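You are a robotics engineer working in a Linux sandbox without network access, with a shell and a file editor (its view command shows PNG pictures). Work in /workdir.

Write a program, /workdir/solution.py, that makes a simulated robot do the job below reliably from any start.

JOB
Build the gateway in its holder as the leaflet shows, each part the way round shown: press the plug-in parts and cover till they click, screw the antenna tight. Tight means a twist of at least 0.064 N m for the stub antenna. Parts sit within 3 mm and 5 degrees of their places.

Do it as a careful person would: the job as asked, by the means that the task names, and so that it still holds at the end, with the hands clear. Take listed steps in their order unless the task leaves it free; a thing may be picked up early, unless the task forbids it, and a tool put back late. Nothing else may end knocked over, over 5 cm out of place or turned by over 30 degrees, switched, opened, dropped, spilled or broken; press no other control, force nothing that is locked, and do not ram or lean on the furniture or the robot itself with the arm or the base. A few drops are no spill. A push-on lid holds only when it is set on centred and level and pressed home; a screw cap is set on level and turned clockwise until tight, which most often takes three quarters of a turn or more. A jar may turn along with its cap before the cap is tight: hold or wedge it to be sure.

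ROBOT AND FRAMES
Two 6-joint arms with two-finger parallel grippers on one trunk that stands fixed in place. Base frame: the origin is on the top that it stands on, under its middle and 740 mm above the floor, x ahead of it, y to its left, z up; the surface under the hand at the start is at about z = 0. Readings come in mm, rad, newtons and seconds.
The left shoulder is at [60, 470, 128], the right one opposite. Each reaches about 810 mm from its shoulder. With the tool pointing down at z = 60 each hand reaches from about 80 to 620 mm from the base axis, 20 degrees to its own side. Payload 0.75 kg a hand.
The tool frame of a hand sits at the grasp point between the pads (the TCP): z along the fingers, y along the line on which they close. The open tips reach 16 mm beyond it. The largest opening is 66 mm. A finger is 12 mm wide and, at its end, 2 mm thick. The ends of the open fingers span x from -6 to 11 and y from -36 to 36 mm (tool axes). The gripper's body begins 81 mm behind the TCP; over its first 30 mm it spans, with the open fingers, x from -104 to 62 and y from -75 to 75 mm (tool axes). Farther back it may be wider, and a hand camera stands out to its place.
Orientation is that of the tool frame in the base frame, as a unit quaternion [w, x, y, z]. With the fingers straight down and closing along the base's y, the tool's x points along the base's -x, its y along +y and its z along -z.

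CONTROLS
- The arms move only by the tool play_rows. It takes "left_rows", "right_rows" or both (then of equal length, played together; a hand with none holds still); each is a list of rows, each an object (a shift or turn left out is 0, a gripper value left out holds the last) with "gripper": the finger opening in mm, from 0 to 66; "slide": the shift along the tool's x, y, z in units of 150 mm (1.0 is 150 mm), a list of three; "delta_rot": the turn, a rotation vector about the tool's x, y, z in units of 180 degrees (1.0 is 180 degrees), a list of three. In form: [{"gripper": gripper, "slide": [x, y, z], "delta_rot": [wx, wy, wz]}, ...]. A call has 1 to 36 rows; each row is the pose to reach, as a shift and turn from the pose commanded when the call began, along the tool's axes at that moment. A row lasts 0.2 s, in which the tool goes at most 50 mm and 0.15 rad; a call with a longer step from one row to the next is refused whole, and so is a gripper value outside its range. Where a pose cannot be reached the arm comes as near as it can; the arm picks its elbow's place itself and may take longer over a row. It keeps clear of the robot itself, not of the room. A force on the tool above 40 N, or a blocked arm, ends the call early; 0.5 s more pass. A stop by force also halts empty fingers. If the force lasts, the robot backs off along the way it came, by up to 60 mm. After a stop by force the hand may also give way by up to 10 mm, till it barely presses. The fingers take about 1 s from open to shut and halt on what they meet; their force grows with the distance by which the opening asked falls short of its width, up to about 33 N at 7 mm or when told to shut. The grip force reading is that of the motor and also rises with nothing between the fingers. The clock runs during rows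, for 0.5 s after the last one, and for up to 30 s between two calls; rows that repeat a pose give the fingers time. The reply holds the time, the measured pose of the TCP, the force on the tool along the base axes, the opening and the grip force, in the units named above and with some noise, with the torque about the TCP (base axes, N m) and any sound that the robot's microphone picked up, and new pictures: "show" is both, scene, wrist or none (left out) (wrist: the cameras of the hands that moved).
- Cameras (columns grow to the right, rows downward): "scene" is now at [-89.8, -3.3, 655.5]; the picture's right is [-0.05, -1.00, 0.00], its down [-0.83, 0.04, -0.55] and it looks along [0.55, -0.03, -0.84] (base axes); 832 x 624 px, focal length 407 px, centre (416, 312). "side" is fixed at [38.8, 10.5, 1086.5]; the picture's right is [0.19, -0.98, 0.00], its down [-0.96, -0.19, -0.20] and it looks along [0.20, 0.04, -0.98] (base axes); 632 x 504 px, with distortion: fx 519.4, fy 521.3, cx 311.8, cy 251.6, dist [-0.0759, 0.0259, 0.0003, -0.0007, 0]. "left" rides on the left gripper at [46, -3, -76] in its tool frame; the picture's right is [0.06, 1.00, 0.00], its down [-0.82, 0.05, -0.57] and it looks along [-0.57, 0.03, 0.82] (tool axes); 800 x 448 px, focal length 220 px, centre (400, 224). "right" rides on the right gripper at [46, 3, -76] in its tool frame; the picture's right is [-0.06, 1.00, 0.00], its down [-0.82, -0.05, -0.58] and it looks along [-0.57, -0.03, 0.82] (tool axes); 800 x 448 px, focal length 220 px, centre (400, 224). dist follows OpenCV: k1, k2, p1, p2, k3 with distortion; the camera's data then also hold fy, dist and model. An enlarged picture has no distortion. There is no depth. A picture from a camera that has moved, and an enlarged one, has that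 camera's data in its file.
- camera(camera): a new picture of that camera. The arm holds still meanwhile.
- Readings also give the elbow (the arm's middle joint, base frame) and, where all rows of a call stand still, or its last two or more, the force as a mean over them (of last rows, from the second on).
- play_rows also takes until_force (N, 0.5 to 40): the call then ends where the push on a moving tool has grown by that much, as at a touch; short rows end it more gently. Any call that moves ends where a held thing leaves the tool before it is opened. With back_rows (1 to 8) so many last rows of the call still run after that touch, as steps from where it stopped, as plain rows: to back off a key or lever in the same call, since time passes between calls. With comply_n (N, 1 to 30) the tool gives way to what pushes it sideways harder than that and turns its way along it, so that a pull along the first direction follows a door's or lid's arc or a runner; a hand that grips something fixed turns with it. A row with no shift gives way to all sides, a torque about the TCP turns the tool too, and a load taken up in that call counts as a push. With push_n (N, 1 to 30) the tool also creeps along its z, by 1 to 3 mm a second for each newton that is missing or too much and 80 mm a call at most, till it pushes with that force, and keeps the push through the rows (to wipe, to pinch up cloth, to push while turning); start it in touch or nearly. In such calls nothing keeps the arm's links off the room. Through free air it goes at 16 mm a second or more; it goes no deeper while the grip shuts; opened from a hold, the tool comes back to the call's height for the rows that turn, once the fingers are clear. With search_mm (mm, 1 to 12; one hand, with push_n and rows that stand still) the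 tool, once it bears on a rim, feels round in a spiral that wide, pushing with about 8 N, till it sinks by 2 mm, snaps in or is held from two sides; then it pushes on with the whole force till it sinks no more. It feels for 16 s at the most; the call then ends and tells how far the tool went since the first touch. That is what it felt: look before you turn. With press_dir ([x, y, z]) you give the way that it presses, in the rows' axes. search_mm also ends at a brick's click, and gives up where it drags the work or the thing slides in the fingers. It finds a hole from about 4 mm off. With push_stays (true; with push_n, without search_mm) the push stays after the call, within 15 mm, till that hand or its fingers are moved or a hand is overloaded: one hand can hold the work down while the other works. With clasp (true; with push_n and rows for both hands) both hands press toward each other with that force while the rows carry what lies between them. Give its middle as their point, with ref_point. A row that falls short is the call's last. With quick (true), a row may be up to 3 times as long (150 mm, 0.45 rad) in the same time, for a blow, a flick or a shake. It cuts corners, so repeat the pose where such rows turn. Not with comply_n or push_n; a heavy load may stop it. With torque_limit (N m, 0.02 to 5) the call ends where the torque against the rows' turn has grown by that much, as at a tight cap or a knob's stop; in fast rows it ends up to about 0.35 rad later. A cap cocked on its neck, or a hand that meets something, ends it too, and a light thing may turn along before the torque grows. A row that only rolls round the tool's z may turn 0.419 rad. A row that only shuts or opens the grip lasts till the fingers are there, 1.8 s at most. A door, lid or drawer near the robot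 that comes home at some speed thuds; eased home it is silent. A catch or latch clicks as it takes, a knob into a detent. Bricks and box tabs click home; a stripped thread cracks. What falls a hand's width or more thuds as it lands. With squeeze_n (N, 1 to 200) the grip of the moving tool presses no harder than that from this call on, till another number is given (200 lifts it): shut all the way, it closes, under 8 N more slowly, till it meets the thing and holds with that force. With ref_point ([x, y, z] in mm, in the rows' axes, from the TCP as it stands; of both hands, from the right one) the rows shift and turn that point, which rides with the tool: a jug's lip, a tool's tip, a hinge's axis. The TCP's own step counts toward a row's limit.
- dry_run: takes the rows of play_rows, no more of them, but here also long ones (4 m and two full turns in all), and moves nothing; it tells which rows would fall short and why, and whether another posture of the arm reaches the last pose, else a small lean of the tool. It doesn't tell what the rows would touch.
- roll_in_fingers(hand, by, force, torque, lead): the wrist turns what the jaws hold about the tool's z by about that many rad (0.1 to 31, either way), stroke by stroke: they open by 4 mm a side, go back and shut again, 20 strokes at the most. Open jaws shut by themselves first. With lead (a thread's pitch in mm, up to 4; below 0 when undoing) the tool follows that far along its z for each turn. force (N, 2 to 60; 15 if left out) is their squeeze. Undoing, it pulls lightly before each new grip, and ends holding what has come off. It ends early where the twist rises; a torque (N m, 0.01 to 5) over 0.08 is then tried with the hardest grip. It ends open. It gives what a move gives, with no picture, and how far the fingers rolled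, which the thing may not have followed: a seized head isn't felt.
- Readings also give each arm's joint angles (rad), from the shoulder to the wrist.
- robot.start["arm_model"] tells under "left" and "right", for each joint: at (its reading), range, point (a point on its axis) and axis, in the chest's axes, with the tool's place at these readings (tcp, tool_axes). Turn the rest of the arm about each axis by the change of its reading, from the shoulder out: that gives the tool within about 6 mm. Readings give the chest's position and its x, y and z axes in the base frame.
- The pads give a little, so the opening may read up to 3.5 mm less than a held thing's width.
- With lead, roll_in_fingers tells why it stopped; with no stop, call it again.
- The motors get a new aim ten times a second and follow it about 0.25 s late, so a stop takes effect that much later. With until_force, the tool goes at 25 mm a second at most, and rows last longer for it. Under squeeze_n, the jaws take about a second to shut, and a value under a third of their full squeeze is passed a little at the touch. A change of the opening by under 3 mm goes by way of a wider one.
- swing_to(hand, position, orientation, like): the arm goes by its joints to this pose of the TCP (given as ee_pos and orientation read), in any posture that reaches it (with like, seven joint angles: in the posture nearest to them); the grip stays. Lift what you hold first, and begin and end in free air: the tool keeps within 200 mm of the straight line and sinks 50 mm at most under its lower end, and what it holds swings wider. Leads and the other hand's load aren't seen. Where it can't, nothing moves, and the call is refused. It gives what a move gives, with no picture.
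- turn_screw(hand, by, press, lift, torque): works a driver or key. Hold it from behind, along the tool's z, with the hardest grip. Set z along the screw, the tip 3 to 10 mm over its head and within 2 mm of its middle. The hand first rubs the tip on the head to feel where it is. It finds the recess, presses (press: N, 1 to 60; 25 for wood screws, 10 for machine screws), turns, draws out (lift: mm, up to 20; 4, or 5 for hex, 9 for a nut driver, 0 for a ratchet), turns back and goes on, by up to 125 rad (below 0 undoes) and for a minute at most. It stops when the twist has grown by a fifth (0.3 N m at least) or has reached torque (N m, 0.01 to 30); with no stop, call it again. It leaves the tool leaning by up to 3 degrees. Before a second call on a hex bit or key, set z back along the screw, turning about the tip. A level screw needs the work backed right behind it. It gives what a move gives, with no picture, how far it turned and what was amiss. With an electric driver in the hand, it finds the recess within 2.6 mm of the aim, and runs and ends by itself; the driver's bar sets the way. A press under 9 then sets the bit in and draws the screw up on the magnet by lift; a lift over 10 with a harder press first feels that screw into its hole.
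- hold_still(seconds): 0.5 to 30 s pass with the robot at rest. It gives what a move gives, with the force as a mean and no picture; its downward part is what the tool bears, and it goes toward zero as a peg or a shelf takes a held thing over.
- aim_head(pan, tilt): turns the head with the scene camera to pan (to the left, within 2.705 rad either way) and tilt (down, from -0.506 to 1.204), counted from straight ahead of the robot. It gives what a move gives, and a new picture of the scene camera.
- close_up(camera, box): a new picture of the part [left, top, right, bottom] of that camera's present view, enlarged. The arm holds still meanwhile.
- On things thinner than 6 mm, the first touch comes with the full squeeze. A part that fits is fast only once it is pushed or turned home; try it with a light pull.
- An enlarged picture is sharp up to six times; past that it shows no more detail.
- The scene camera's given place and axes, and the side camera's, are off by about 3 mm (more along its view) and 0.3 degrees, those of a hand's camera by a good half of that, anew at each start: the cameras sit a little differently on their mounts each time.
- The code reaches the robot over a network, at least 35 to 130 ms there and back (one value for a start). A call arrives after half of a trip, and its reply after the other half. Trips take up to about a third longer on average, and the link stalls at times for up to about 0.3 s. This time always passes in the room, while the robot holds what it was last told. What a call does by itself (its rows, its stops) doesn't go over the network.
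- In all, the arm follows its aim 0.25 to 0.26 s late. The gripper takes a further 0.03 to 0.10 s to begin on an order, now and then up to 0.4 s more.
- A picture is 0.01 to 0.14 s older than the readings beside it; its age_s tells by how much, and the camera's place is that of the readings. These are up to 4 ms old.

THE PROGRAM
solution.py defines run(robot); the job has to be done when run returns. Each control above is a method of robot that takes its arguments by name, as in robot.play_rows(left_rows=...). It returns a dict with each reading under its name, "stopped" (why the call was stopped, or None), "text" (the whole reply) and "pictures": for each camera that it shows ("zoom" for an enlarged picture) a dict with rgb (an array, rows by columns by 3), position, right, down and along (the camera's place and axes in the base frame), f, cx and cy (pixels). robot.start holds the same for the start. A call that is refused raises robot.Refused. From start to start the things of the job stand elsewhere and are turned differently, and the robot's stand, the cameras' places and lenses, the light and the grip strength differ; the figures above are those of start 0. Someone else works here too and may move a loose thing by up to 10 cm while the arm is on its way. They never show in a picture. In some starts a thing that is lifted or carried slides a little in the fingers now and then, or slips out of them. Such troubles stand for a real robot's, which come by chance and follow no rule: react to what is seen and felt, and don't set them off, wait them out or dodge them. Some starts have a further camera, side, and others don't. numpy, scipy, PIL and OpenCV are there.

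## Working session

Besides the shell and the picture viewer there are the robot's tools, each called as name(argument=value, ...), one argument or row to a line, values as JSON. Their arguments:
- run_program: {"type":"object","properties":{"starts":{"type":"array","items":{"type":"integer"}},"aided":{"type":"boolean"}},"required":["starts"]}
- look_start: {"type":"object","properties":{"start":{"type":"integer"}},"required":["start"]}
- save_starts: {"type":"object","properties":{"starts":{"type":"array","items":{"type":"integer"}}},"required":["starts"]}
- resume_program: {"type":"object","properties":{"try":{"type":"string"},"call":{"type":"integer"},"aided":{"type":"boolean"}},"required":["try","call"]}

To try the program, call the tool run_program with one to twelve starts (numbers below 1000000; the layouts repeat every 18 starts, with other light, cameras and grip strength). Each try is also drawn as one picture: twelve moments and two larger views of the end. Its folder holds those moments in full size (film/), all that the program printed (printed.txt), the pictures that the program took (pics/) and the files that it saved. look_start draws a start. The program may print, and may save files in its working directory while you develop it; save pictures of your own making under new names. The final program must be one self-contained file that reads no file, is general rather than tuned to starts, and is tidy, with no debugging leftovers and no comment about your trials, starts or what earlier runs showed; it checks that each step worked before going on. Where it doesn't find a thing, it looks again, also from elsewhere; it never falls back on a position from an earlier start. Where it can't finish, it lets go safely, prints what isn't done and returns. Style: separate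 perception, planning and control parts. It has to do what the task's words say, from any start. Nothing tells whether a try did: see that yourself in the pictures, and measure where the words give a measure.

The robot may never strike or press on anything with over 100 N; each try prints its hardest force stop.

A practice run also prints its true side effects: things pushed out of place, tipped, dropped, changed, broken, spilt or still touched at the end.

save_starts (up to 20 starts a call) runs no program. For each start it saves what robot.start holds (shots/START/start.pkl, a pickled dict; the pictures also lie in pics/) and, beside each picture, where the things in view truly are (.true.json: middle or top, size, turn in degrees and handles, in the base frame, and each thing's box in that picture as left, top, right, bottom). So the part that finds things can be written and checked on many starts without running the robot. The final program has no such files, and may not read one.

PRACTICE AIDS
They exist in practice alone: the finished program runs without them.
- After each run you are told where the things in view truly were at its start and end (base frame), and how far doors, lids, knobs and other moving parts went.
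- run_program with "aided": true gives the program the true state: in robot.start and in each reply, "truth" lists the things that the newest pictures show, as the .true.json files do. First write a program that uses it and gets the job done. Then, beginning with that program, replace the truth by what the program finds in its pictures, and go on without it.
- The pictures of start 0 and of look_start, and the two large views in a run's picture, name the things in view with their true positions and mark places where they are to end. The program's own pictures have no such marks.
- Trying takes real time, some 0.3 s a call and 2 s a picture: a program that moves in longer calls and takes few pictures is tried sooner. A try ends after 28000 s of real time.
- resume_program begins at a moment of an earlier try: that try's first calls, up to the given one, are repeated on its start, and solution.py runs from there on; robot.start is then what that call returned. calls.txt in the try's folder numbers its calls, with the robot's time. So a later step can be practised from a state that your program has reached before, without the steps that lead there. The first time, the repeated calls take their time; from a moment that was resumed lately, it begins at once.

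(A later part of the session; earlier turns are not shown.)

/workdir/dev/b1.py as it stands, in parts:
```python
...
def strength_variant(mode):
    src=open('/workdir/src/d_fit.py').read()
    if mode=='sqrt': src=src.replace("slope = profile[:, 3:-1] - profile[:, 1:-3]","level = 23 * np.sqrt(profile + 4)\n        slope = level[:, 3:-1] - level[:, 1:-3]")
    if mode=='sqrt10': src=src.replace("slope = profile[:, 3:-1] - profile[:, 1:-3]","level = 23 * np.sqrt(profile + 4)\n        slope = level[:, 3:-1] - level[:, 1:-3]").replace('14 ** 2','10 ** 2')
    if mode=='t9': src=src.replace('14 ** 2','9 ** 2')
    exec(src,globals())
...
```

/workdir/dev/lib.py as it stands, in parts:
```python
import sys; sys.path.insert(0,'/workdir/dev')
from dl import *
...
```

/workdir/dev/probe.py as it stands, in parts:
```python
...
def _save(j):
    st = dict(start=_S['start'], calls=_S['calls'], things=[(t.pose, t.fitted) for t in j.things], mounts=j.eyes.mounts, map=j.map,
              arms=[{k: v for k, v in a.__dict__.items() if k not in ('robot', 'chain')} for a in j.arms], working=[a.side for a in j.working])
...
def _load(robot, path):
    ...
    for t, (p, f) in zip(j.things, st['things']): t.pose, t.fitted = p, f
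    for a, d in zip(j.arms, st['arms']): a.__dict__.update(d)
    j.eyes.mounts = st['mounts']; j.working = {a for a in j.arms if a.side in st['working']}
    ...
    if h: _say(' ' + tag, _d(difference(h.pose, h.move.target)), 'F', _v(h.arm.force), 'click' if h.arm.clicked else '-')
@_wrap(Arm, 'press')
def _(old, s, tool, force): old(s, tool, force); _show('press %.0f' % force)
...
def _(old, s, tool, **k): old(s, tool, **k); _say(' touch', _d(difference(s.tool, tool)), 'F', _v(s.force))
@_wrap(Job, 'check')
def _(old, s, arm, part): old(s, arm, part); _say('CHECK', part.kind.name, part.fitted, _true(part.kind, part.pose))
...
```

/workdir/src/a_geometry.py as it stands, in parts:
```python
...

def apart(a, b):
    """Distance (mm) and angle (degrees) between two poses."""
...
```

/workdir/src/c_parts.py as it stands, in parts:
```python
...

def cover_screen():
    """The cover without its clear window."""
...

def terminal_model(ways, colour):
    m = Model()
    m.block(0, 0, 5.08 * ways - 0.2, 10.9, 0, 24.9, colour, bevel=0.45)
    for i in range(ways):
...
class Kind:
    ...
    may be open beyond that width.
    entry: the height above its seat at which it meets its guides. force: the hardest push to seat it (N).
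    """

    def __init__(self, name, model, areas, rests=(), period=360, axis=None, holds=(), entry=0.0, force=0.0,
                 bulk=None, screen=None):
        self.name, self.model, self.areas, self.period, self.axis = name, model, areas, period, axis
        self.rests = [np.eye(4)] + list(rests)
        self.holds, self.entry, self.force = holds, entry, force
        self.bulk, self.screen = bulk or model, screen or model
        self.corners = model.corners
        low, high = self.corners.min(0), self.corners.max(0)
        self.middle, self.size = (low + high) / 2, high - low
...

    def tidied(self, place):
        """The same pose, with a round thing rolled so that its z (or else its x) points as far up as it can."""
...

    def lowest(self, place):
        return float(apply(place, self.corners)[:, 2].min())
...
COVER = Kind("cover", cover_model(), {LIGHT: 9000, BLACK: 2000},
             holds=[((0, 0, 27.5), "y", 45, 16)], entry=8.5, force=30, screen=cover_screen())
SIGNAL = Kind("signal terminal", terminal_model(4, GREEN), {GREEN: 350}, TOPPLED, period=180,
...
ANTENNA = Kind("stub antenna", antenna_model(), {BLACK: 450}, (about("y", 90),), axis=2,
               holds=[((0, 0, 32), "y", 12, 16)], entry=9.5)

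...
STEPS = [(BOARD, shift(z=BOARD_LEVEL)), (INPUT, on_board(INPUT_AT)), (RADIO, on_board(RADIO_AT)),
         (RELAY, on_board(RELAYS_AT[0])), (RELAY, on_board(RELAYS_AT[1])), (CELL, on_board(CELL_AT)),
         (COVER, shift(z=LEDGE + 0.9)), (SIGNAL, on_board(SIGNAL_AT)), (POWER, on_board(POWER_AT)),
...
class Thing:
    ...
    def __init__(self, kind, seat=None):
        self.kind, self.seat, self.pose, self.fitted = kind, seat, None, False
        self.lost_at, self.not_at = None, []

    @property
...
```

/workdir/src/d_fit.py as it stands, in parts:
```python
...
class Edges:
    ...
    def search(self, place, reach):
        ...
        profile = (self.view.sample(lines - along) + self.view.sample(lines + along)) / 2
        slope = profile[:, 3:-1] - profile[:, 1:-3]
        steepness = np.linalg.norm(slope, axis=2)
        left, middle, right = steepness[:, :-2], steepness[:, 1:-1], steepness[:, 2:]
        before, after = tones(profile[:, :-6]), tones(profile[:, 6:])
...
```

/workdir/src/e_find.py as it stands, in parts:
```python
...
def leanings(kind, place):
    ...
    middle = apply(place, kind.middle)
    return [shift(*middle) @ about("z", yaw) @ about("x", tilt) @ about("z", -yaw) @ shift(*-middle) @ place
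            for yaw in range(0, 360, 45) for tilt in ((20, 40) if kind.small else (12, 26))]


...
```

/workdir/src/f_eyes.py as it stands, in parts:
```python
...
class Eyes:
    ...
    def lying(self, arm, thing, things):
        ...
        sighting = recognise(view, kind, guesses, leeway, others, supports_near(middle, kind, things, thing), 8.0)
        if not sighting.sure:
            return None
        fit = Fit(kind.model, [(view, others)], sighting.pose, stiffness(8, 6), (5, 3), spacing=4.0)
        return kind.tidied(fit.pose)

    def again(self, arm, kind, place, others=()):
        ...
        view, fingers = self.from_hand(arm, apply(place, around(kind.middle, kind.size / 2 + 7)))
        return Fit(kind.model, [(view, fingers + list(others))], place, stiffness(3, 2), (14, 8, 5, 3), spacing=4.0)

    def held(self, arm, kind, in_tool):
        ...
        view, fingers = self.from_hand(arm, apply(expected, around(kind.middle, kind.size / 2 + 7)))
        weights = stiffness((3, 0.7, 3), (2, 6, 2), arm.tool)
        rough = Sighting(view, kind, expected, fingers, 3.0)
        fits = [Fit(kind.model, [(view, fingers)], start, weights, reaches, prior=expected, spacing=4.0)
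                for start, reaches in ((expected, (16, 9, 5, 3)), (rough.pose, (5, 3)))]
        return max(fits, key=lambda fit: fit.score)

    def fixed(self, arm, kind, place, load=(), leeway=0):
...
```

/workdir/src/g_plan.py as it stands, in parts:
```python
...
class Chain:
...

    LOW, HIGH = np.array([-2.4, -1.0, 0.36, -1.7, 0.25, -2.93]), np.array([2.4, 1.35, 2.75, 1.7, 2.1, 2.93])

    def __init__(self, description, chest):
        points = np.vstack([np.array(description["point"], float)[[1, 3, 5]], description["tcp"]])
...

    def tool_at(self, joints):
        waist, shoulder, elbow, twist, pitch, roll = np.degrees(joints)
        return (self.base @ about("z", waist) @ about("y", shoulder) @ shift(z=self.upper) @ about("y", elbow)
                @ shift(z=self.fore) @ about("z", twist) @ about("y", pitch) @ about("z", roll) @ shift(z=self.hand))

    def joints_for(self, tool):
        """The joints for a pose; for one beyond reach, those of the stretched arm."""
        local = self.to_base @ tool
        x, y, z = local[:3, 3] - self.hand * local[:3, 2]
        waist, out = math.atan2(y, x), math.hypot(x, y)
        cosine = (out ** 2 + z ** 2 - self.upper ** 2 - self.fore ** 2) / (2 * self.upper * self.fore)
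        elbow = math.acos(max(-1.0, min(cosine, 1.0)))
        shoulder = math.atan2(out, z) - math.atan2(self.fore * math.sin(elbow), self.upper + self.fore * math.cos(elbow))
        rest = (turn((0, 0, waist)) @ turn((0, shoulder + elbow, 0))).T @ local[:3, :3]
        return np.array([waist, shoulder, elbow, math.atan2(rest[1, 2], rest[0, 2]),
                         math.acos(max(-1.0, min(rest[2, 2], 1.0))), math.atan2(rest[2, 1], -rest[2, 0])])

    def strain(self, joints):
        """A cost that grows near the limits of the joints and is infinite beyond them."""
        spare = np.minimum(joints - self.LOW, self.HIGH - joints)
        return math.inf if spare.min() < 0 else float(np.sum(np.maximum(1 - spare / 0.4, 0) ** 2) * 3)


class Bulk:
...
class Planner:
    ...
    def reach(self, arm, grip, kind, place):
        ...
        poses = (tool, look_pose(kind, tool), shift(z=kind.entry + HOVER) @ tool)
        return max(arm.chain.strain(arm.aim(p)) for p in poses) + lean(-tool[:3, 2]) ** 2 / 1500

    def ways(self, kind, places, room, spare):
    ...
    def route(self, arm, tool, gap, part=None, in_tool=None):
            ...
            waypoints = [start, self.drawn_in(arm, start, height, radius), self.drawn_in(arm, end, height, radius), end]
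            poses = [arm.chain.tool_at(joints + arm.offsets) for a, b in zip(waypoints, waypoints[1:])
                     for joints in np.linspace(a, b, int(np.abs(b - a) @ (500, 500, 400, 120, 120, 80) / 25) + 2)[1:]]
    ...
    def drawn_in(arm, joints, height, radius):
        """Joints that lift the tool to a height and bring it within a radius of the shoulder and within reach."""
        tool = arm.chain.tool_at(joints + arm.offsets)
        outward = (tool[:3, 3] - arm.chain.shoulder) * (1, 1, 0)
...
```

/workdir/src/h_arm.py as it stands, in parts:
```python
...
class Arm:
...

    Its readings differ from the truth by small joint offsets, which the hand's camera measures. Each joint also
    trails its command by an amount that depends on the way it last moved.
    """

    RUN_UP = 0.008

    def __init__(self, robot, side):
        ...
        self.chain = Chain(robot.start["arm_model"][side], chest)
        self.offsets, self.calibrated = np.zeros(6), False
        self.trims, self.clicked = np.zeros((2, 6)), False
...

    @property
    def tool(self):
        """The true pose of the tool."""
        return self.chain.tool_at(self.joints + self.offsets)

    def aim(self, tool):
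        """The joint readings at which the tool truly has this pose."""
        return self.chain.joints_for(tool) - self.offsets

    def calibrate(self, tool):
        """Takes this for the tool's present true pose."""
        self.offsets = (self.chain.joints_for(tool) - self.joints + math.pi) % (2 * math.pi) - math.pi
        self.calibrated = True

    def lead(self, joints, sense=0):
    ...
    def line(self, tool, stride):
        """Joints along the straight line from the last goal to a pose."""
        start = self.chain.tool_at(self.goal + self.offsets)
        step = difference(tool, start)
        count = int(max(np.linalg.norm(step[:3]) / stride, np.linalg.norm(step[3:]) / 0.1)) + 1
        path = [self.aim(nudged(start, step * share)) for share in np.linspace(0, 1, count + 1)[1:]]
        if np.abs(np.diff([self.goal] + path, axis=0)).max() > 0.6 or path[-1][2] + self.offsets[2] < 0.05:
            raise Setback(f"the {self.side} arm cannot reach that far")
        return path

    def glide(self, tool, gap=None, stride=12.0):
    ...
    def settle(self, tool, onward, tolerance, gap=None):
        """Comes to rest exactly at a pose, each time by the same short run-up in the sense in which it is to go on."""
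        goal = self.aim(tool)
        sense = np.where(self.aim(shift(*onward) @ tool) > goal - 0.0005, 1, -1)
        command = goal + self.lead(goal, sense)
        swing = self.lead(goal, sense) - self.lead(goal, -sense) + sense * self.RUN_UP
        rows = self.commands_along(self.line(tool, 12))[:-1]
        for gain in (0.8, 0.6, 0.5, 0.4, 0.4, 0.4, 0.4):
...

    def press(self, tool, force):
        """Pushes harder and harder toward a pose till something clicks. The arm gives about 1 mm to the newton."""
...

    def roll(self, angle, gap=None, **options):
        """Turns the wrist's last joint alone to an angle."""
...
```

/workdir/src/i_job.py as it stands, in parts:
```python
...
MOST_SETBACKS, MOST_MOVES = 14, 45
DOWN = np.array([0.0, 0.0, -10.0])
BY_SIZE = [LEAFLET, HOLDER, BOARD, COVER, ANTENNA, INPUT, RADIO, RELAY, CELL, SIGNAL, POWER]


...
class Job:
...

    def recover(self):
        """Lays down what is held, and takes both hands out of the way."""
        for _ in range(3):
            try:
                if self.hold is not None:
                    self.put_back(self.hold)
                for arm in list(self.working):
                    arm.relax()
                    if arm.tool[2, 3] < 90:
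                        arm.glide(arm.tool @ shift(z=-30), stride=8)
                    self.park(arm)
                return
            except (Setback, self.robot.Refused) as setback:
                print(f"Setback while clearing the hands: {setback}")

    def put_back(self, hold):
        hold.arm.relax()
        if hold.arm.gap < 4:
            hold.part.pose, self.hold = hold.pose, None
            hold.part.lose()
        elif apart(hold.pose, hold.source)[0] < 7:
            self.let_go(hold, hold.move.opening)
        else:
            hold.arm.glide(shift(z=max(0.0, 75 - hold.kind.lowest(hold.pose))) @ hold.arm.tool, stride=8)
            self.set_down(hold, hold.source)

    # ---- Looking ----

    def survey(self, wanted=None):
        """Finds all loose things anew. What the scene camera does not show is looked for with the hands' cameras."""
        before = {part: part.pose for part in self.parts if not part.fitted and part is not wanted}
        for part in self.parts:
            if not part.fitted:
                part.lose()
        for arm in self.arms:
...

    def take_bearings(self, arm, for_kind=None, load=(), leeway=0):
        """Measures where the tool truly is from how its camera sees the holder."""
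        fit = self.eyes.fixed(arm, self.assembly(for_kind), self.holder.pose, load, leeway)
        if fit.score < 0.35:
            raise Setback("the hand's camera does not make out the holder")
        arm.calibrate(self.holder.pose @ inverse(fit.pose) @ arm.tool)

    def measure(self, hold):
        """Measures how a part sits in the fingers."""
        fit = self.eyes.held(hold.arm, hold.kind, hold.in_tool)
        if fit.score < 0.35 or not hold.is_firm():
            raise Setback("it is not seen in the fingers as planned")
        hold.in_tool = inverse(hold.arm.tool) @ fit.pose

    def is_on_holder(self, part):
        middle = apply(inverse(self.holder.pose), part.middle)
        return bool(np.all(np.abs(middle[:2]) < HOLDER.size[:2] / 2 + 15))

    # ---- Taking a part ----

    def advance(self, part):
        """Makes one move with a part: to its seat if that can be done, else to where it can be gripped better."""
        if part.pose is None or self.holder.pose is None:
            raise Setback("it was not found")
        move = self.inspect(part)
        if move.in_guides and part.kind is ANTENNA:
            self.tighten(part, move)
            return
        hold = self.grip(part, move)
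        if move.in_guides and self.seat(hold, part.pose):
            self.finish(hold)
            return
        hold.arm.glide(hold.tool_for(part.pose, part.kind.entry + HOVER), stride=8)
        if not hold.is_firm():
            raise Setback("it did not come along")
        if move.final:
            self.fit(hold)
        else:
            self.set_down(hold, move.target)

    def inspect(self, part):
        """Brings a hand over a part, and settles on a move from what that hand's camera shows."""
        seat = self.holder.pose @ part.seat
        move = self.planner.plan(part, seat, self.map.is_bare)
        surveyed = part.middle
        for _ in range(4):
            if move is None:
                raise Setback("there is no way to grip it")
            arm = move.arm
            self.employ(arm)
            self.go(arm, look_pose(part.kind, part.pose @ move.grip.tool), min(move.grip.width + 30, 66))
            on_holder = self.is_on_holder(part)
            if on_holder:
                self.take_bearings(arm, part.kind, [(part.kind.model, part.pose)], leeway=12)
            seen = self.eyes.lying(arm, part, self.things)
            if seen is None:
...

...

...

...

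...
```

```bash
cd /workdir; python3 - <<'E'
import pickle
st=pickle.load(open('shots/0/start.pkl','rb'))
print(st['arm_model']['left']['range'])
E
cp -r src /tmp/src_v1
python3 - <<'E'
import re
def sub(path, old, new, count=1):
    s=open(path).read(); assert s.count(old)>=1, (path, old); s=s.replace(old,new) if count==0 else s.replace(old,new,count); open(path,'w').write(s)
# geometry
sub('/workdir/src/a_geometry.py','''def apart(a, b):''','''def swung(p, pivot, vector):
    """Pose p after a turn about a point."""
    return shift(*pivot) @ pose(turn(vector)) @ shift(*-pivot) @ p


def apart(a, b):''')
# parts
sub('/workdir/src/c_parts.py','m.block(0, 0, 5.08 * ways - 0.2, 10.9, 0, 24.9, colour, bevel=0.45)','m.block(0, 0, 5.08 * ways - 0.2, 10.9, 0, 24.9, colour, bevel=0.45, creases=False)')
sub('/workdir/src/c_parts.py','on_board(CELL_AT)),','on_board(CELL_AT) @ shift(x=0.4)),')
sub('/workdir/src/c_parts.py','''        self.lost_at, self.not_at = None, []
''','''        self.lost_at, self.not_at, self.snapped = None, [], False
''')
# fit
sub('/workdir/src/d_fit.py','''        slope = profile[:, 3:-1] - profile[:, 1:-3]
        steepness = np.linalg.norm(slope, axis=2)
''','''        level = 23 * np.sqrt(profile + 4)
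        steepness = np.linalg.norm(level[:, 3:-1] - level[:, 1:-3], axis=2)
''')
sub('/workdir/src/d_fit.py','14 ** 2','10 ** 2')
# find
sub('/workdir/src/e_find.py','''    return [shift(*middle) @ about("z", yaw) @ about("x", tilt) @ about("z", -yaw) @ shift(*-middle) @ place
            for yaw in range(0, 360, 45) for tilt in ((20, 40) if kind.small else (12, 26))]
''','''    return [swung(place, middle, about("z", yaw)[:3, 0] * tilt)
            for yaw in range(0, 360, 45) for tilt in ((0.35, 0.7) if kind.small else (0.21, 0.45))]


def tippings(view, kind, place):
    """A pose and, for a small part, the same tipped to four sides about its end that is nearest the camera."""
    corners = apply(place, kind.corners)
    distances = np.linalg.norm(corners - view.pose[:3, 3], axis=1)
    pivot = corners[distances < distances.min() + 0.25 * kind.span].mean(0)
    turns = [view.pose[:3, axis] * angle for axis in (0, 1) for angle in (-0.17, 0.17)] if kind.small else []
    return [place] + [swung(place, pivot, vector) for vector in turns]


def best_fit(view, kind, starts, others, weights, prior=None):
    return max((Fit(kind.model, [(view, others)], start, weights, (14, 8, 5, 3), prior, spacing=4.0) for start in starts),
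               key=lambda fit: fit.support * fit.score)
''')
# eyes
sub('/workdir/src/f_eyes.py','''        if not sighting.sure:
            return None
        fit = Fit(kind.model, [(view, others)], sighting.pose, stiffness(8, 6), (5, 3), spacing=4.0)
        return kind.tidied(fit.pose)
''','''        fit = best_fit(view, kind, tippings(view, kind, sighting.pose), others, stiffness(8, 6))
        return kind.tidied(fit.pose) if max(sighting.edges, fit.score) > 0.55 and sighting.fill > 0.12 else None
''')
sub('/workdir/src/f_eyes.py','''        return Fit(kind.model, [(view, fingers + list(others))], place, stiffness(3, 2), (14, 8, 5, 3), spacing=4.0)
''','''        return best_fit(view, kind, tippings(view, kind, place), fingers + list(others), stiffness(3, 3), place)
''')
sub('/workdir/src/f_eyes.py','''        weights = stiffness((3, 0.7, 3), (2, 6, 2), arm.tool)
        rough = Sighting(view, kind, expected, fingers, 3.0)
        fits = [Fit(kind.model, [(view, fingers)], start, weights, reaches, prior=expected, spacing=4.0)
                for start, reaches in ((expected, (16, 9, 5, 3)), (rough.pose, (5, 3)))]
        return max(fits, key=lambda fit: fit.score)
''','''        weights = stiffness((3, 0.7, 3), (2, 8, 2), arm.tool)
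        starts = tippings(view, kind, expected) + [Sighting(view, kind, expected, fingers, 3.0).pose]
        fit = best_fit(view, kind, starts, fingers, weights, expected)
        if fit.score < 0.5:
            pads, (across, closing, along) = apply(arm.tool, FINGERTIP - (0, 0, 3)), arm.tool[:3, :3].T
            starts = [shift(*(across * x + along * z)) @ swung(expected, pads, closing * angle)
                      for angle in np.linspace(-1, 1, 7) * (1.0 if kind.small else 0.4)
                      for x, z in ((0, 0), (0, 4), (-4, 1), (4, 1))]
            fit = best_fit(view, kind, starts + [fit.pose], fingers, weights)
        return fit
''')
# plan
sub('/workdir/src/g_plan.py','''    def strain(self, joints):''','''    def jacobian(self, joints, point=(0, 0, 0)):
        """How a point of the tool's frame shifts and turns with each joint."""
        here = self.tool_at(joints) @ shift(*point)
        return np.array([difference(self.tool_at(joints + step) @ shift(*point), here) for step in np.eye(6) * 1e-4]).T * 1e4

    def strain(self, joints):''')
sub('/workdir/src/g_plan.py','''        return max(arm.chain.strain(arm.aim(p)) for p in poses) + lean(-tool[:3, 2]) ** 2 / 1500
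''','''        stretch = max(np.linalg.norm((tool[:3, 3] - arm.chain.shoulder)[:2]) - 560, 0) / 20
        return max(arm.chain.strain(arm.aim(p)) for p in poses) + stretch + lean(-tool[:3, 2]) ** 2 / 1500

    def allows(self, arm, tool, part):
        """Whether an arm that holds a part can take this pose without touching anything."""
        room = self.room(part)
        return (is_upright(tool) and arm.reaches(arm.aim(tool)) and room.clearance(GRIPPER_BULK, tool) > 2
                and room.clearance(finger_bulk(round(arm.gap + 2)), tool, -3.0) > -0.5)
''')
sub('/workdir/src/g_plan.py','poses = [arm.chain.tool_at(joints + arm.offsets) for a, b','poses = [arm.tool_at(joints) for a, b')
sub('/workdir/src/g_plan.py','tool = arm.chain.tool_at(joints + arm.offsets)','tool = arm.tool_at(joints)')
# arm
p='/workdir/src/h_arm.py'
sub(p,'''    Its readings differ from the truth by small joint offsets, which the hand's camera measures. Each joint also
    trails its command by an amount that depends on the way it last moved.
    """

    RUN_UP = 0.008
''','''    Its readings differ from what the cameras show by small joint offsets and a shift of its base, which the hand's
    camera measures. Each joint also trails its command by an amount that depends on the way it last moved.
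    """

    RUN_UP = 0.008
    STIFFNESS = np.array([70, 235, 220, 77, 45, 11]) * 1000.0
    USUAL_ERRORS = np.array([0.02, 0.015, 0.015, 0.025, 0.04, 0.05, 4, 4, 0.5])
''')
sub(p,'self.offsets, self.calibrated = np.zeros(6), False','self.offsets, self.base_shift, self.calibrated = np.zeros(6), np.zeros(3), False')
sub(p,'''    @property
    def tool(self):
        """The true pose of the tool."""
        return self.chain.tool_at(self.joints + self.offsets)

    def aim(self, tool):
        """The joint readings at which the tool truly has this pose."""
        return self.chain.joints_for(tool) - self.offsets

    def calibrate(self, tool):
        """Takes this for the tool's present true pose."""
        self.offsets = (self.chain.joints_for(tool) - self.joints + math.pi) % (2 * math.pi) - math.pi
        self.calibrated = True
''','''    def tool_at(self, joints):
        """The true pose of the tool at some joint readings."""
        return shift(*self.base_shift) @ self.chain.tool_at(joints + self.offsets)

    @property
    def tool(self):
        return self.tool_at(self.joints)

    def aim(self, tool):
        """The joint readings at which the tool truly has this pose."""
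        return self.chain.joints_for(shift(*-self.base_shift) @ tool) - self.offsets

    def reaches(self, joints):
        within = np.all((joints > Chain.LOW - 0.17) & (joints < Chain.HIGH + 0.12))
        return bool(within and joints[2] + self.offsets[2] > 0.1)

    def calibrate(self, tool):
        """Takes this for the tool's present true pose, and explains it by the least errors."""
        causes = np.c_[self.chain.jacobian(self.joints), np.eye(6)[:, :3]] * self.USUAL_ERRORS
        self.base_shift = (np.linalg.pinv(causes) @ difference(tool, self.reading) * self.USUAL_ERRORS)[6:]
        self.offsets = (self.aim(tool) + self.offsets - self.joints + math.pi) % (2 * math.pi) - math.pi
        self.calibrated = True
''')
sub(p,'''        """Joints along the straight line from the last goal to a pose."""
        start = self.chain.tool_at(self.goal + self.offsets)
        step = difference(tool, start)
        count = int(max(np.linalg.norm(step[:3]) / stride, np.linalg.norm(step[3:]) / 0.1)) + 1
        path = [self.aim(nudged(start, step * share)) for share in np.linspace(0, 1, count + 1)[1:]]
        if np.abs(np.diff([self.goal] + path, axis=0)).max() > 0.6 or path[-1][2] + self.offsets[2] < 0.05:
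            raise Setback(f"the {self.side} arm cannot reach that far")
        return path
''','''        """Joints along the straight line from the last goal toward a pose, as far as the arm reaches."""
        start, path = self.tool_at(self.goal), [self.goal]
        step = difference(tool, start)
        count = int(max(np.linalg.norm(step[:3]) / stride, np.linalg.norm(step[3:]) / 0.1)) + 1
        for share in np.linspace(0, 1, count + 1)[1:]:
            joints = self.aim(nudged(start, step * share))
            if np.abs(joints - path[-1]).max() > 0.6 or not self.reaches(joints):
                break
            path.append(joints)
        return path[1:] or path
''')
sub(p,'''        goal = self.aim(tool)
        sense = np.where''','''        goal, path = self.aim(tool), self.line(tool, 12)
        if np.abs(path[-1] - goal).max() > 0.01:
            raise Setback(f"the {self.side} arm cannot reach that far")
        sense = np.where''')
sub(p,'rows = self.commands_along(self.line(tool, 12))[:-1]','rows = self.commands_along(path)[:-1]')
s=open(p).read()
a=s.index('    def press(self'); b=s.index('    def roll(self')
s=s[:a]+'''    def descend(self, tool, beyond=2.0):
        """Goes down in short steps to a pose, and on beyond it, till the hand is borne or something clicks."""
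        height, least = self.tool[2, 3] - tool[2, 3], math.inf
        while height > -beyond and not self.clicked:
            before, height = self.tool[2, 3], max(height - 3, -beyond)
            self.glide(shift(z=height) @ tool, stride=3)
            least = min(least, self.force[2])
            stuck = before - self.tool[2, 3] < 1.2 and self.tool[2, 3] - tool[2, 3] > height + 3.5
            if stuck or self.force[2] > min(least + 9, 20):
                return

    def bear(self, tool, point, force, radius=0.0):
        """Pushes a point of the tool's frame straight down, with the hand at its present height over a pose.

        The joints are wound up in step with their stiffness, since a mere lower aim would also push sideways.
        With a radius, the hand meanwhile rubs twice round the pose.
        """
        over = shift(z=self.tool[2, 3] - tool[2, 3]) @ tool
        load = -force * self.chain.jacobian(self.joints, point)[2] / self.STIFFNESS
        angles = np.linspace(0, 4 * math.pi, 17 if radius else 0)
        radii = radius * np.minimum(1, np.minimum(angles / (2 * math.pi) + 0.5, 4 * math.pi - angles))
        commands = [command for a, r in zip(angles, radii)
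                    for command in self.commands_along([self.aim(shift(r * math.cos(a), r * math.sin(a)) @ over)])]
        self.goal = self.aim(shift(z=4) @ over)
        commands = [command + load for command in commands + self.commands_along([self.aim(over)])]
        self.play(eased(self.command, commands[0], (0.5,)) + commands)

    def press(self, tool, point, force):
        """Bears down harder and harder till something clicks."""
        for push in np.arange(6, force + 1, 4):
            if not self.clicked and self.force[2] < 30:
                self.bear(tool, point, push)

'''+s[b:]
open(p,'w').write(s)
E
```

```text
[[-3.05433, 3.05433], [-1.81514, 1.22173], [0.0, 0.0], [0.03491, 3.10669], [-3.05433, 3.05433], [-1.8326, 2.19911], [-3.05433, 3.05433]]
```

```bash
cd /workdir; python3 - <<'E'
import sys; sys.path.insert(0,'dev')
from lib import *
class Rb: pass
for s in (0,5):
    rb=Rb(); rb.start=pickle.load(open(f'shots/{s}/start.pkl','rb'))
    for side in ('left','right'):
        a=Arm(rb,side); print(np.round(a.joints,3), rb.start[side+'_joint angles'], rb.start['arm_model'][side]['at'])
print(rb.start['arm_model']['right'])
E
grep -h "joints allow" -r runs/031_start1/ | head -3; ls runs/031_start1 | head -20; head -c 1500 runs/031_start1/calls.txt
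```

```text
[-0.6   0.34  1.25 -0.    1.58 -0.6 ] [0.602, 0.138, 0.0, 1.443, 0.0, 1.581, 0.597] [0.60179, 0.13806, 0.0, 1.44356, 0.00052, 1.58162, 0.5976]
[1.07 0.56 0.78 0.   1.83 1.06] [1.066, 0.36, 0.0, 0.974, 0.002, 1.829, 1.058] [1.06605, 0.36024, 0.0, 0.97477, 0.0014, 1.82911, 1.05767]
[-0.71  0.34  1.24  0.    1.58 -0.71] [0.712, 0.141, 0.0, 1.44, 0.0, 1.583, 0.707] [0.71175, 0.14067, 0.0, 1.43972, -0.00017, 1.58284, 0.70738]
[0.95 0.72 0.67 0.   1.78 0.95] [0.953, 0.525, 0.0, 0.866, 0.002, 1.777, 0.944] [0.95382, 0.52465, 0.0, 0.86499, 0.00192, 1.77657, 0.94387]
{'at': [0.95382, 0.52465, 0.0, 0.86499, 0.00192, 1.77657, 0.94387], 'range': [[-3.05433, 3.05433], [-1.81514, 1.22173], [0.0, 0.0], [0.03491, 3.10669], [-3.05433, 3.05433], [-1.8326, 2.19911], [-3.05433, 3.05433]], 'point': [[60.0, -470.0, -48.0], [60.0, -470.0, 0.0], [60.0, -470.0, 0.0], [176.8, -305.4, 229.9], [290.6, -144.9, 265.9], [347.5, -64.7, 283.9], [345.8, -66.7, 179.2]], 'axis': [[0.0, 0.0, 1.0], [-0.8156, 0.5786, 0.0], [0.0, 0.0, 0.0], [-0.8156, 0.5786, 0.0], [0.5691, 0.8023, 0.1802], [-0.8158, 0.5783, 0.0019], [-0.0157, -0.0189, -0.9997]], 'slides': [False, False, False, False, False, False, False], 'tcp': [344.4, -68.5, 84.2], 'tool_axes': [[-0.9998, -0.0094, 0.0151], [-0.0097, 0.9998, -0.0187], [-0.0149, -0.0189, -0.9997]]}
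                if not re.match(r'(time_s|left_|right_|chest|head|(left|right) joints allow|truth|\[|\{)', l) and l.strip() and name not in ('camera', 'close_up'): _say('  text:', l[:260])
calls.txt
film
film.png
o001_fixed.jpg
o002_lyingmainboard.jpg
o003_lyingmainboard.jpg
o004_againmainboard.jpg
o005_heldmainboard.jpg
o006_fixed.jpg
o007_heldmainboard.jpg
o008_fixed.jpg
o009_heldmainboard.jpg
o010_fixed.jpg
o011_heldmainboard.jpg
o012_fixed.jpg
o013_heldmainboard.jpg
o014_lyingmainboard.jpg
o015_againmainboard.jpg
o016_heldmainboard.jpg
o017_fixed.jpg
1 0.1 s close_up
2 0.3 s close_up
3 1.1 s swing_to
4 4.9 s play_rows
5 5.7 s swing_to
6 9.4 s play_rows
7 9.5 s camera
8 10.3 s close_up
9 11.1 s close_up
10 12.2 s close_up
11 12.7 s close_up
12 13.3 s close_up
13 14.3 s close_up
14 15.3 s close_up
15 15.8 s close_up
16 16.3 s close_up
17 16.9 s close_up
18 17.5 s close_up
19 22.3 s play_rows
20 22.4 s close_up
21 25.5 s play_rows
22 25.6 s close_up
23 26.7 s play_rows
24 28.5 s play_rows
25 31.9 s play_rows
26 32.0 s camera
27 32.5 s close_up
28 33.6 s close_up
29 34.1 s close_up
30 34.7 s close_up
31 35.8 s close_up
32 36.8 s close_up
33 37.3 s close_up
34 37.9 s close_up
35 38.4 s close_up
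36 39.0 s close_up
37 43.4 s play_rows
38 43.4 s close_up
39 45.8 s play_rows
40 47.2 s play_rows
41 47.3 s close_up
42 48.9 s play_rows
43 50.6 s play_rows
44 51.6 s play_rows
45 52.8 s play_rows
46 54.8 s play_rows
47 59.2 s play_rows
48 59.3 s close_up
49 59.8 s close_up
50 62.3 s play_rows
51 64.1 s play_rows
52 65.5 s play_rows
53 66.8 s play_rows
54 68.2 s play_rows
55 68.3 s close_up
56 68.7 s close_up
57 70.2 s play_rows
58 71.6 s play_rows
59 73.0 s play_rows
60 74.3 s play_rows
61 75.7 s play_rows
62 77.2 s play_rows
63 78.5 s play_rows
64 80.5 s play_rows
65 82.3 s play_rows
66 86.2 s play_rows
67 88.0 s play_rows
68 89.0 s play_rows
69 90.3 s play_rows
70 91.7 s play_rows
71 93.1 s play_rows
72 94.5 s play_rows
73 95.9 s play_rows
74 97.3 s play_rows
75 98.7 s play_rows
76 100.0 s play_rows
77 100.1 s close_up
78 100.5 s clogrep: runs/031_start1/state_982.pkl: binary file matches
grep: runs/031_start1/state_1214.pkl: binary file matches
grep: runs/031_start1/state_245.pkl: binary file matches
grep: runs/031_start1/state_1243.pkl: binary file matches
grep: runs/031_start1/state_754.pkl: binary file matches
grep: runs/031_start1/state_669.pkl: binary file matches
grep: runs/031_start1/state_554.pkl: binary file matches
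grep: runs/031_start1/state_912.pkl: binary file matches
grep: runs/031_start1/state_1185.pkl: binary file matches
grep: runs/031_start1/state_1157.pkl: binary file matches
grep: runs/031_start1/state_1109.pkl: binary file matches
grep: runs/031_start1/state_859.pkl: binary file matches
grep: runs/031_start1/state_338.pkl: binary file matches
grep: runs/031_start1/state_018.pkl: binary file matches
grep: runs/031_start1/state_1133.pkl: binary file matches
grep: runs/031_start1/state_1004.pkl: binary file matches
grep: runs/031_start1/state_036.pkl: binary file matches
grep: runs/031_start1/state_135.pkl: binary file matches
grep: runs/031_start1/state_1057.pkl: binary file matches
grep: runs/031_start1/state_940.pkl: binary file matches
grep: runs/031_start1/state_958.pkl: binary file matches
grep: runs/031_start1/state_1033.pkl: binary file matches
grep: runs/031_start1/state_446.pkl: binary file matches
grep: runs/031_start1/state_217.pkl: binary file matches
```

```bash
cd /workdir; cat > dev/ed.py <<'E'
def sub(path, old, new):
    path='/workdir/'+path; s=open(path).read(); assert s.count(old)==1, (path, s.count(old), old); open(path,'w').write(s.replace(old,new))
def between(path, a, b, new):
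    path='/workdir/'+path; s=open(path).read(); i=s.index(a); j=s.index(b,i) if b else len(s); open(path,'w').write(s[:i]+new+s[j:])
E
python3 - <<'E'
import sys; sys.path.insert(0,'/workdir/dev')
from ed import *
sub('src/g_plan.py','''np.array([2.4, 1.35, 2.75, 1.7, 2.1, 2.93])
''','''np.array([2.4, 1.35, 2.75, 1.7, 2.1, 2.93])
    RESERVE = np.array([0.2, 0.05, 0.15, 0.2, 0.08, 0.1])
''')
sub('src/h_arm.py','(joints > Chain.LOW - 0.17) & (joints < Chain.HIGH + 0.12)','(joints > Chain.LOW - Chain.RESERVE) & (joints < Chain.HIGH + Chain.RESERVE)')
p='src/i_job.py'
between(p,'    def recover(self):','    # ---- Looking ----','''    def recover(self):
        """Lays down what is held, and takes both hands out of the way."""
        for attempt in range(4):
            try:
                if self.hold is not None:
                    self.put_back(self.hold, attempt)
                for arm in list(self.working):
                    arm.relax()
                    if arm.tool[2, 3] < 90:
                        arm.glide(arm.tool @ shift(z=-30), stride=8)
                    self.park(arm)
                    arm.calibrated = False
                return
            except (Setback, self.robot.Refused) as setback:
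                print(f"Setback while clearing the hands: {setback}")

    def put_back(self, hold, attempt):
        """Sets a part down where it came from or, if that has failed, on what is straight below it."""
        arm = hold.arm
        hold.part.snapped |= arm.clicked
        arm.relax()
        if arm.gap < 4:
            hold.part.pose, self.hold = hold.pose, None
            hold.part.lose()
        elif hold.part.snapped or apart(hold.pose, hold.source)[0] < 7 or attempt > 1:
            self.let_go(hold, hold.move.release)
        elif attempt == 0:
            arm.glide(shift(z=max(0.0, 75 - hold.kind.lowest(hold.pose))) @ arm.tool, stride=8)
            self.set_down(hold, hold.source)
        else:
            arm.descend(shift(z=-hold.kind.lowest(hold.pose)) @ arm.tool, beyond=20)
            self.let_go(hold, hold.move.release)

''')
between(p,'    def take_bearings(','    def is_on_holder','''    def take_bearings(self, arm, for_kind=None, load=(), leeway=0):
        """Measures where the tool truly is from how its camera sees the holder, unless that view is doubtful."""
        fit = self.eyes.fixed(arm, self.assembly(for_kind), self.holder.pose, load, leeway)
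        distance, angle = apart(fit.pose, self.holder.pose)
        if fit.score > 0.35 and fit.doubt()[0] < 1 and distance < leeway + 5 and angle < 2.5 + leeway / 4:
            arm.calibrate(self.holder.pose @ inverse(fit.pose) @ arm.tool)
        elif not arm.calibrated:
            raise Setback("the hand's camera does not make out the holder")

    def measure(self, hold, place):
        """Measures how a part sits in the fingers. Tells whether it can be brought to a place like that."""
        fit = self.eyes.held(hold.arm, hold.kind, hold.in_tool)
        in_tool = inverse(hold.arm.tool) @ fit.pose
        if hold.kind.axis is not None:
            in_tool = hold.kind.rolled_like(in_tool, hold.in_tool)
        if fit.score < 0.4 or not self.planner.allows(hold.arm, place @ inverse(in_tool), hold.part):
            return False
        hold.in_tool = in_tool
        return hold.is_firm()

''')
between(p,'    def advance(','    def grip(','''    def advance(self, part):
        """Makes one move with a part: to its seat if that can be done, else to where it can be gripped better."""
        if part.pose is None or self.holder.pose is None:
            raise Setback("it was not found")
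        move = self.inspect(part)
        part.snapped &= move.in_guides
        if part.snapped:
            self.check(move.arm, part)
            return
        if move.in_guides and part.kind is ANTENNA:
            self.tighten(part, move)
            return
        hold = self.grip(part, move)
        if move.in_guides and self.seat(hold, part.pose):
            self.finish(hold)
            return
        hold.arm.glide(hold.tool_for(part.pose, part.kind.entry + HOVER), stride=8)
        if not hold.is_firm():
            raise Setback("it did not come along")
        if move.final:
            self.fit(hold)
        else:
            self.set_down(hold, move.target)

    def inspect(self, part):
        """Brings a hand over a part, and settles on a move from what that hand's camera shows."""
        seat, surveyed, rehearsed = self.holder.pose @ part.seat, part.middle, None
        move = self.planner.plan(part, seat, self.map.is_bare)
        for _ in range(5):
            if move is None:
                raise Setback("there is no way to grip it")
            arm, on_holder = move.arm, self.is_on_holder(part)
            self.employ(arm)
            if self.needs_rehearsal(part, move, rehearsed):
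                self.rehearse(part, move)
                rehearsed = move
            self.go(arm, look_pose(part.kind, part.pose @ move.grip.tool), min(move.grip.width + 30, 66))
            if on_holder:
                self.take_bearings(arm, part.kind, [(part.kind.model, part.pose)], leeway=12)
            seen = self.eyes.lying(arm, part, self.things)
            if seen is None:
                part.not_at.append(part.middle)
                raise Setback("it is not where it was")
            part.pose, part.not_at = seen, []
            drift = part.middle - surveyed
            drift *= np.linalg.norm(drift) < 15 and not on_holder
            move = self.planner.plan(part, seat, self.map.is_bare, arm, shift(*drift))
            if move is not None and move.arm is arm and not self.needs_rehearsal(part, move, rehearsed):
                distance, angle = apart(look_pose(part.kind, part.pose @ move.grip.tool), arm.tool)
                if distance < 30 and angle < 16:
                    return move
        raise Setback("it does not keep still")

    def needs_rehearsal(self, part, move, rehearsed):
        if part.kind.small or not move.final or self.is_on_holder(part):
            return False
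        return rehearsed is None or rehearsed.arm is not move.arm or apart(rehearsed.grip.tool, move.grip.tool)[1] > 15

    def rehearse(self, part, move):
        """Takes bearings with the empty hand over the seat of a part so big that it will block the camera's view."""
        self.go(move.arm, shift(z=part.kind.entry + HOVER - 8) @ move.target @ move.grip.tool, 66)
        for leeway in (12, 0):
            self.take_bearings(move.arm, part.kind, leeway=leeway)

''')
between(p,'    def set_down(',None,'''    def set_down(self, hold, place):
        arm = hold.arm
        self.go(arm, hold.tool_for(place, HOVER))
        arm.glide(hold.tool_for(place, 12 if self.measure(hold, place) else HOVER - 4), stride=5)
        arm.descend(hold.tool_for(place), beyond=20)
        self.let_go(hold, hold.move.grip.width + 12)

    # ---- Fitting a part ----

    def fit(self, hold):
        """Takes a part over its seat, aims it by the hand's camera and seats it. It keeps off the cover's walls."""
        arm, kind, seat = hold.arm, hold.kind, hold.move.target
        aside = self.holder.pose[:3, 1] * math.copysign(6, hold.part.seat[1, 3]) * (kind in OUTSIDE)
        self.go(arm, shift(*aside) @ hold.tool_for(seat, kind.entry + HOVER))
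        self.aim_at(hold, seat, leeway=12)
        if kind in OUTSIDE:
            arm.glide(shift(*aside) @ hold.tool_for(seat, kind.entry + 10), stride=6)
        for _ in range(3):
            arm.settle(hold.tool_for(seat, kind.entry + 4), DOWN - aside, 1.5)
            self.aim_at(hold, seat)
            arm.settle(hold.tool_for(seat, kind.entry + 3), DOWN - aside / 2, 0.65)
            if self.seat(hold, seat):
                self.finish(hold)
                return
            arm.relax()
            arm.glide(hold.tool_for(seat, kind.entry + 8), stride=5)
        raise Setback("it does not go into its seat")

    def aim_at(self, hold, seat, leeway=0):
        if not self.measure(hold, seat):
            raise Setback("it does not sit in the fingers as planned")
        if hold.kind.small:
            self.take_bearings(hold.arm, hold.kind, [(hold.kind.model, hold.pose)], leeway)

    def seat(self, hold, place):
        """Brings a part down from above a place to the level of its seat. Tells whether it went home."""
        arm, kind = hold.arm, hold.kind
        level = (self.holder.pose @ hold.part.seat)[2, 3]
        tool, point = hold.tool_for(place, level - place[2, 3]), hold.in_tool[:3, 3]

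        def is_proud(by):
            return not arm.clicked and hold.pose[2, 3] - level > kind.proud + by

        arm.descend(tool)
        for radius in (1.5, 2.5):
            if is_proud(1.2):
                arm.bear(tool, point, 4, radius)
                arm.descend(tool)
        if not kind.clicks:
            return not is_proud(2.0)
        arm.press(tool, point, 10 if is_proud(3.5) else kind.force)
        if not arm.clicked and not is_proud(3.5):
            arm.bear(tool, point, 10, 1.2)
            arm.press(tool, point, kind.force)
        return arm.clicked

    def finish(self, hold):
        """Lets a seated part go. The antenna's thread is started first, if the hand stands in line with it."""
        arm, part = hold.arm, hold.part
        part.snapped = arm.clicked and hold.kind.clicks
        in_line = hold.kind is ANTENNA and hold.move.grip.axial
        if in_line:
            arm.bear(hold.tool_for(hold.move.target), hold.in_tool[:3, 3], 4)
            arm.roll(2.6)
        self.let_go(hold, hold.move.release)
        if in_line:
            self.tighten(part, hold.move)
        elif hold.kind is not ANTENNA:
            self.check(arm, part)

    def tighten(self, part, move):
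        """Screws the antenna, which stands on its post, tight."""
        arm, seat = move.arm, self.holder.pose @ part.seat
        grasp = min((shift(z=1) @ place @ move.grip.tool for place in seats_of(ANTENNA, seat)),
                    key=lambda tool: apart(tool, arm.tool)[1] + arm.chain.strain(arm.aim(tool)) * 10)
        arm.settle(shift(z=30) @ grasp, DOWN, 2.0, move.opening)
        self.take_bearings(arm, ANTENNA, [(ANTENNA.model, part.pose)])
        fit = self.eyes.again(arm, ANTENNA, part.pose, [(self.assembly().model, self.holder.pose)])
        if fit.score < 0.35 or not is_in_guides(ANTENNA, seat, fit.pose):
            raise Setback("it does not stand on its post")
        opening = move.grip.width + 12
        arm.settle(grasp, DOWN, 0.8)
        arm.set_gap(opening)
        tight = arm.screw(opening, 1.25 * ANTENNA_TORQUE)
        arm.glide(shift(z=LOOK_BACK[True]) @ arm.tool, stride=8)
        if not tight:
            raise Setback("it does not get tight")
        self.check(arm, part)

    def check(self, arm, part):
        """Counts a part as fitted if the camera of the hand that has just let it go shows it in its seat."""
        kind = part.kind
        seat = min(seats_of(kind, self.holder.pose @ part.seat), key=lambda place: apart(place, part.pose)[1])
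        self.take_bearings(arm, kind, [(kind.model, seat)], leeway=6)
        fit = self.eyes.again(arm, kind, seat, [(self.assembly().model, self.holder.pose)])
        if fit.score < 0.35:
            raise Setback("it is not seen in its place")
        aside, above, angle = offset_from(kind, seat, fit.pose)
        slack = 1.0 if not kind.small and not part.snapped else 2.0
        part.fitted = max(aside, abs(above)) < 2.2 * slack and angle < (12 if kind.small else 2.2 * slack)
        part.pose, part.snapped = seat if part.fitted else fit.pose, part.snapped and part.fitted


def run(robot):
    Job(robot).do()
''')
sub(p,'''DOWN = np.array([0.0, 0.0, -10.0])
''','''DOWN = np.array([0.0, 0.0, -10.0])
OUTSIDE = (SIGNAL, POWER, ANTENNA)
''')
p='src/c_parts.py'
sub(p,'''    entry: the height above its seat at which it meets its guides. force: the hardest push to seat it (N).
''','''    entry: the height above its seat at which it meets its guides. proud: the height at which it then comes to rest.
    force: the hardest push to seat it (N).
''')
sub(p,'''entry=0.0, force=0.0,
                 bulk=None, screen=None):''','''entry=0.0, proud=0.0,
                 force=0.0, bulk=None):''')
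sub(p,'''        self.holds, self.entry, self.force = holds, entry, force
        self.bulk, self.screen = bulk or model, screen or model
        self.corners = model.corners
''','''        self.holds, self.entry, self.proud, self.force = holds, entry, proud, force
        self.bulk, self.corners = bulk or model, model.corners
''')
sub(p,', force=30, screen=cover_screen())',', force=30)')
between(p,'def cover_screen','def terminal_model','')
sub(p,'holds=[((0, 0, 32), "y", 12, 16)], entry=9.5)','holds=[((0, 0, 32), "y", 12, 16)], entry=9.5, proud=3.0)')
between(p,'    def tidied(','    def lowest','''    def rolls(self, place):
        return [place @ self.turned("xyz"[self.axis], degrees) for degrees in range(0, 360, 2)]

    def tidied(self, place):
        """The same pose, with a round thing rolled so that its z (or else its x) points as far up as it can."""
        if self.axis is None or abs(place[2, self.axis]) > 0.8:
            return place
        return max(self.rolls(place), key=lambda rolled: rolled[2, 2 if self.axis == 0 else 0])

    def rolled_like(self, place, other):
        """The same pose, with a round thing rolled as it is in another."""
        return max(self.rolls(place), key=lambda rolled: np.sum(rolled[:3, :3] * other[:3, :3]))

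''')
p='dev/probe.py'
between(p,"@_wrap(Arm, 'press')","@_wrap(Job, 'check')",'''@_wrap(Arm, 'bear')
def _(old, s, tool, point, force, radius=0): old(s, tool, point, force, radius); _show('bear %.0f r%.1f' % (force, radius))
@_wrap(Arm, 'descend')
def _(old, s, tool, **k): old(s, tool, **k); _say(' descend', _d(difference(s.tool, tool)), 'aim %.1f' % (s.tool_at(s.goal)[2, 3] - tool[2, 3]), 'F', _v(s.force), 'click' if s.clicked else '-')
@_wrap(Planner, 'allows')
def _(old, s, arm, tool, part):
    r = old(s, arm, tool, part); room = s.room(part)
    if not r: _say(' NOT ALLOWED', is_upright(tool), arm.reaches(arm.aim(tool)), room.clearance(GRIPPER_BULK, tool), room.clearance(finger_bulk(round(arm.gap + 2)), tool, -3.0))
    return r
@_wrap(Job, 'take_bearings')
def _(old, s, arm, *a, **k):
    o = arm.offsets; old(s, arm, *a, **k)
    if arm.offsets is o: _say(' BEARING REJECTED')
''')
sub(p,"things=[(t.pose, t.fitted) for t in j.things], mounts","things=[(t.pose, t.fitted) for t in j.things], snapped=[t.snapped for t in j.things], mounts")
sub(p,"    for a, d in zip(j.arms, st['arms'])","    for t, f in zip(j.things, st['snapped']): t.snapped = f\n    for a, d in zip(j.arms, st['arms'])")
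E
cat > dev/res.sh <<'E'
#!/bin/sh
# res.sh RUNDIR CALL : builds a solution that resumes from a saved state
cd /workdir; printf 'def run(robot):\n    _load(robot, "/workdir/runs/%s/state_%03d.pkl").build()\n' $1 $2 > dev/r.py; dev/mk.sh probe r $3
E
dev/mk.sh probe; python3 -m pyflakes solution.py 2>&1 | head; timeout 500 python3 dev/p1.py 0 1 2 3 2>&1 | cut -c1-330
```

```text
built
python3.13: No module named pyflakes
(1.584483128770956e-05, 2.4787046641865104e-08) [-0.6   0.33  1.25 -0.    1.58 -0.6 ] 305.9191559873294 299.9179387765927 199.74508754910593
(1.79464687134097e-05, 2.6884462491390494e-08) [1.07 0.56 0.78 0.   1.83 1.06] 305.87798220859247 300.0402806291182 199.74939299031675
0 5s board l28/0 c0 | inpu r22/0 c0 | radi r22/10 c0 | rela r20/0 c0 | rela l20/10 c0 | back l14/0 c2 | cover l45/0 c0 | sign l20/20 c4 | powe r15/10 c0 | stub r12/0 c0
1 6s board l28/0 c0 | inpu r22/0 c0 | radi r22/10 STAGE c6 | radi l22/0 c0 | rela l20/0 c0 | rela r20/10 c1 | back r14/30 c10 | cover l45/0 c0 | sign r20/30 c7 | powe r15/10 c0 | stub r12/0 c1
2 4s board l28/10 c0 | inpu r22/0 c0 | radi r22/0 c0 | rela r20/0 c0 | rela r20/0 c0 | back r14/0 c2 | cover l45/10 c0 | sign r20/20 c1 | powe r15/10 c0 | stub r12/0 c0
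3 5s board l28/0 c0 | inpu l22/0 c0 | radi r22/20 c5 | rela l20/0 c0 | rela r13/10 c1 | back r14/30 c9 | cover l45/0 c0 | sign r20/30 c10 | powe r15/10 c0 | stub r12/0 c1
```

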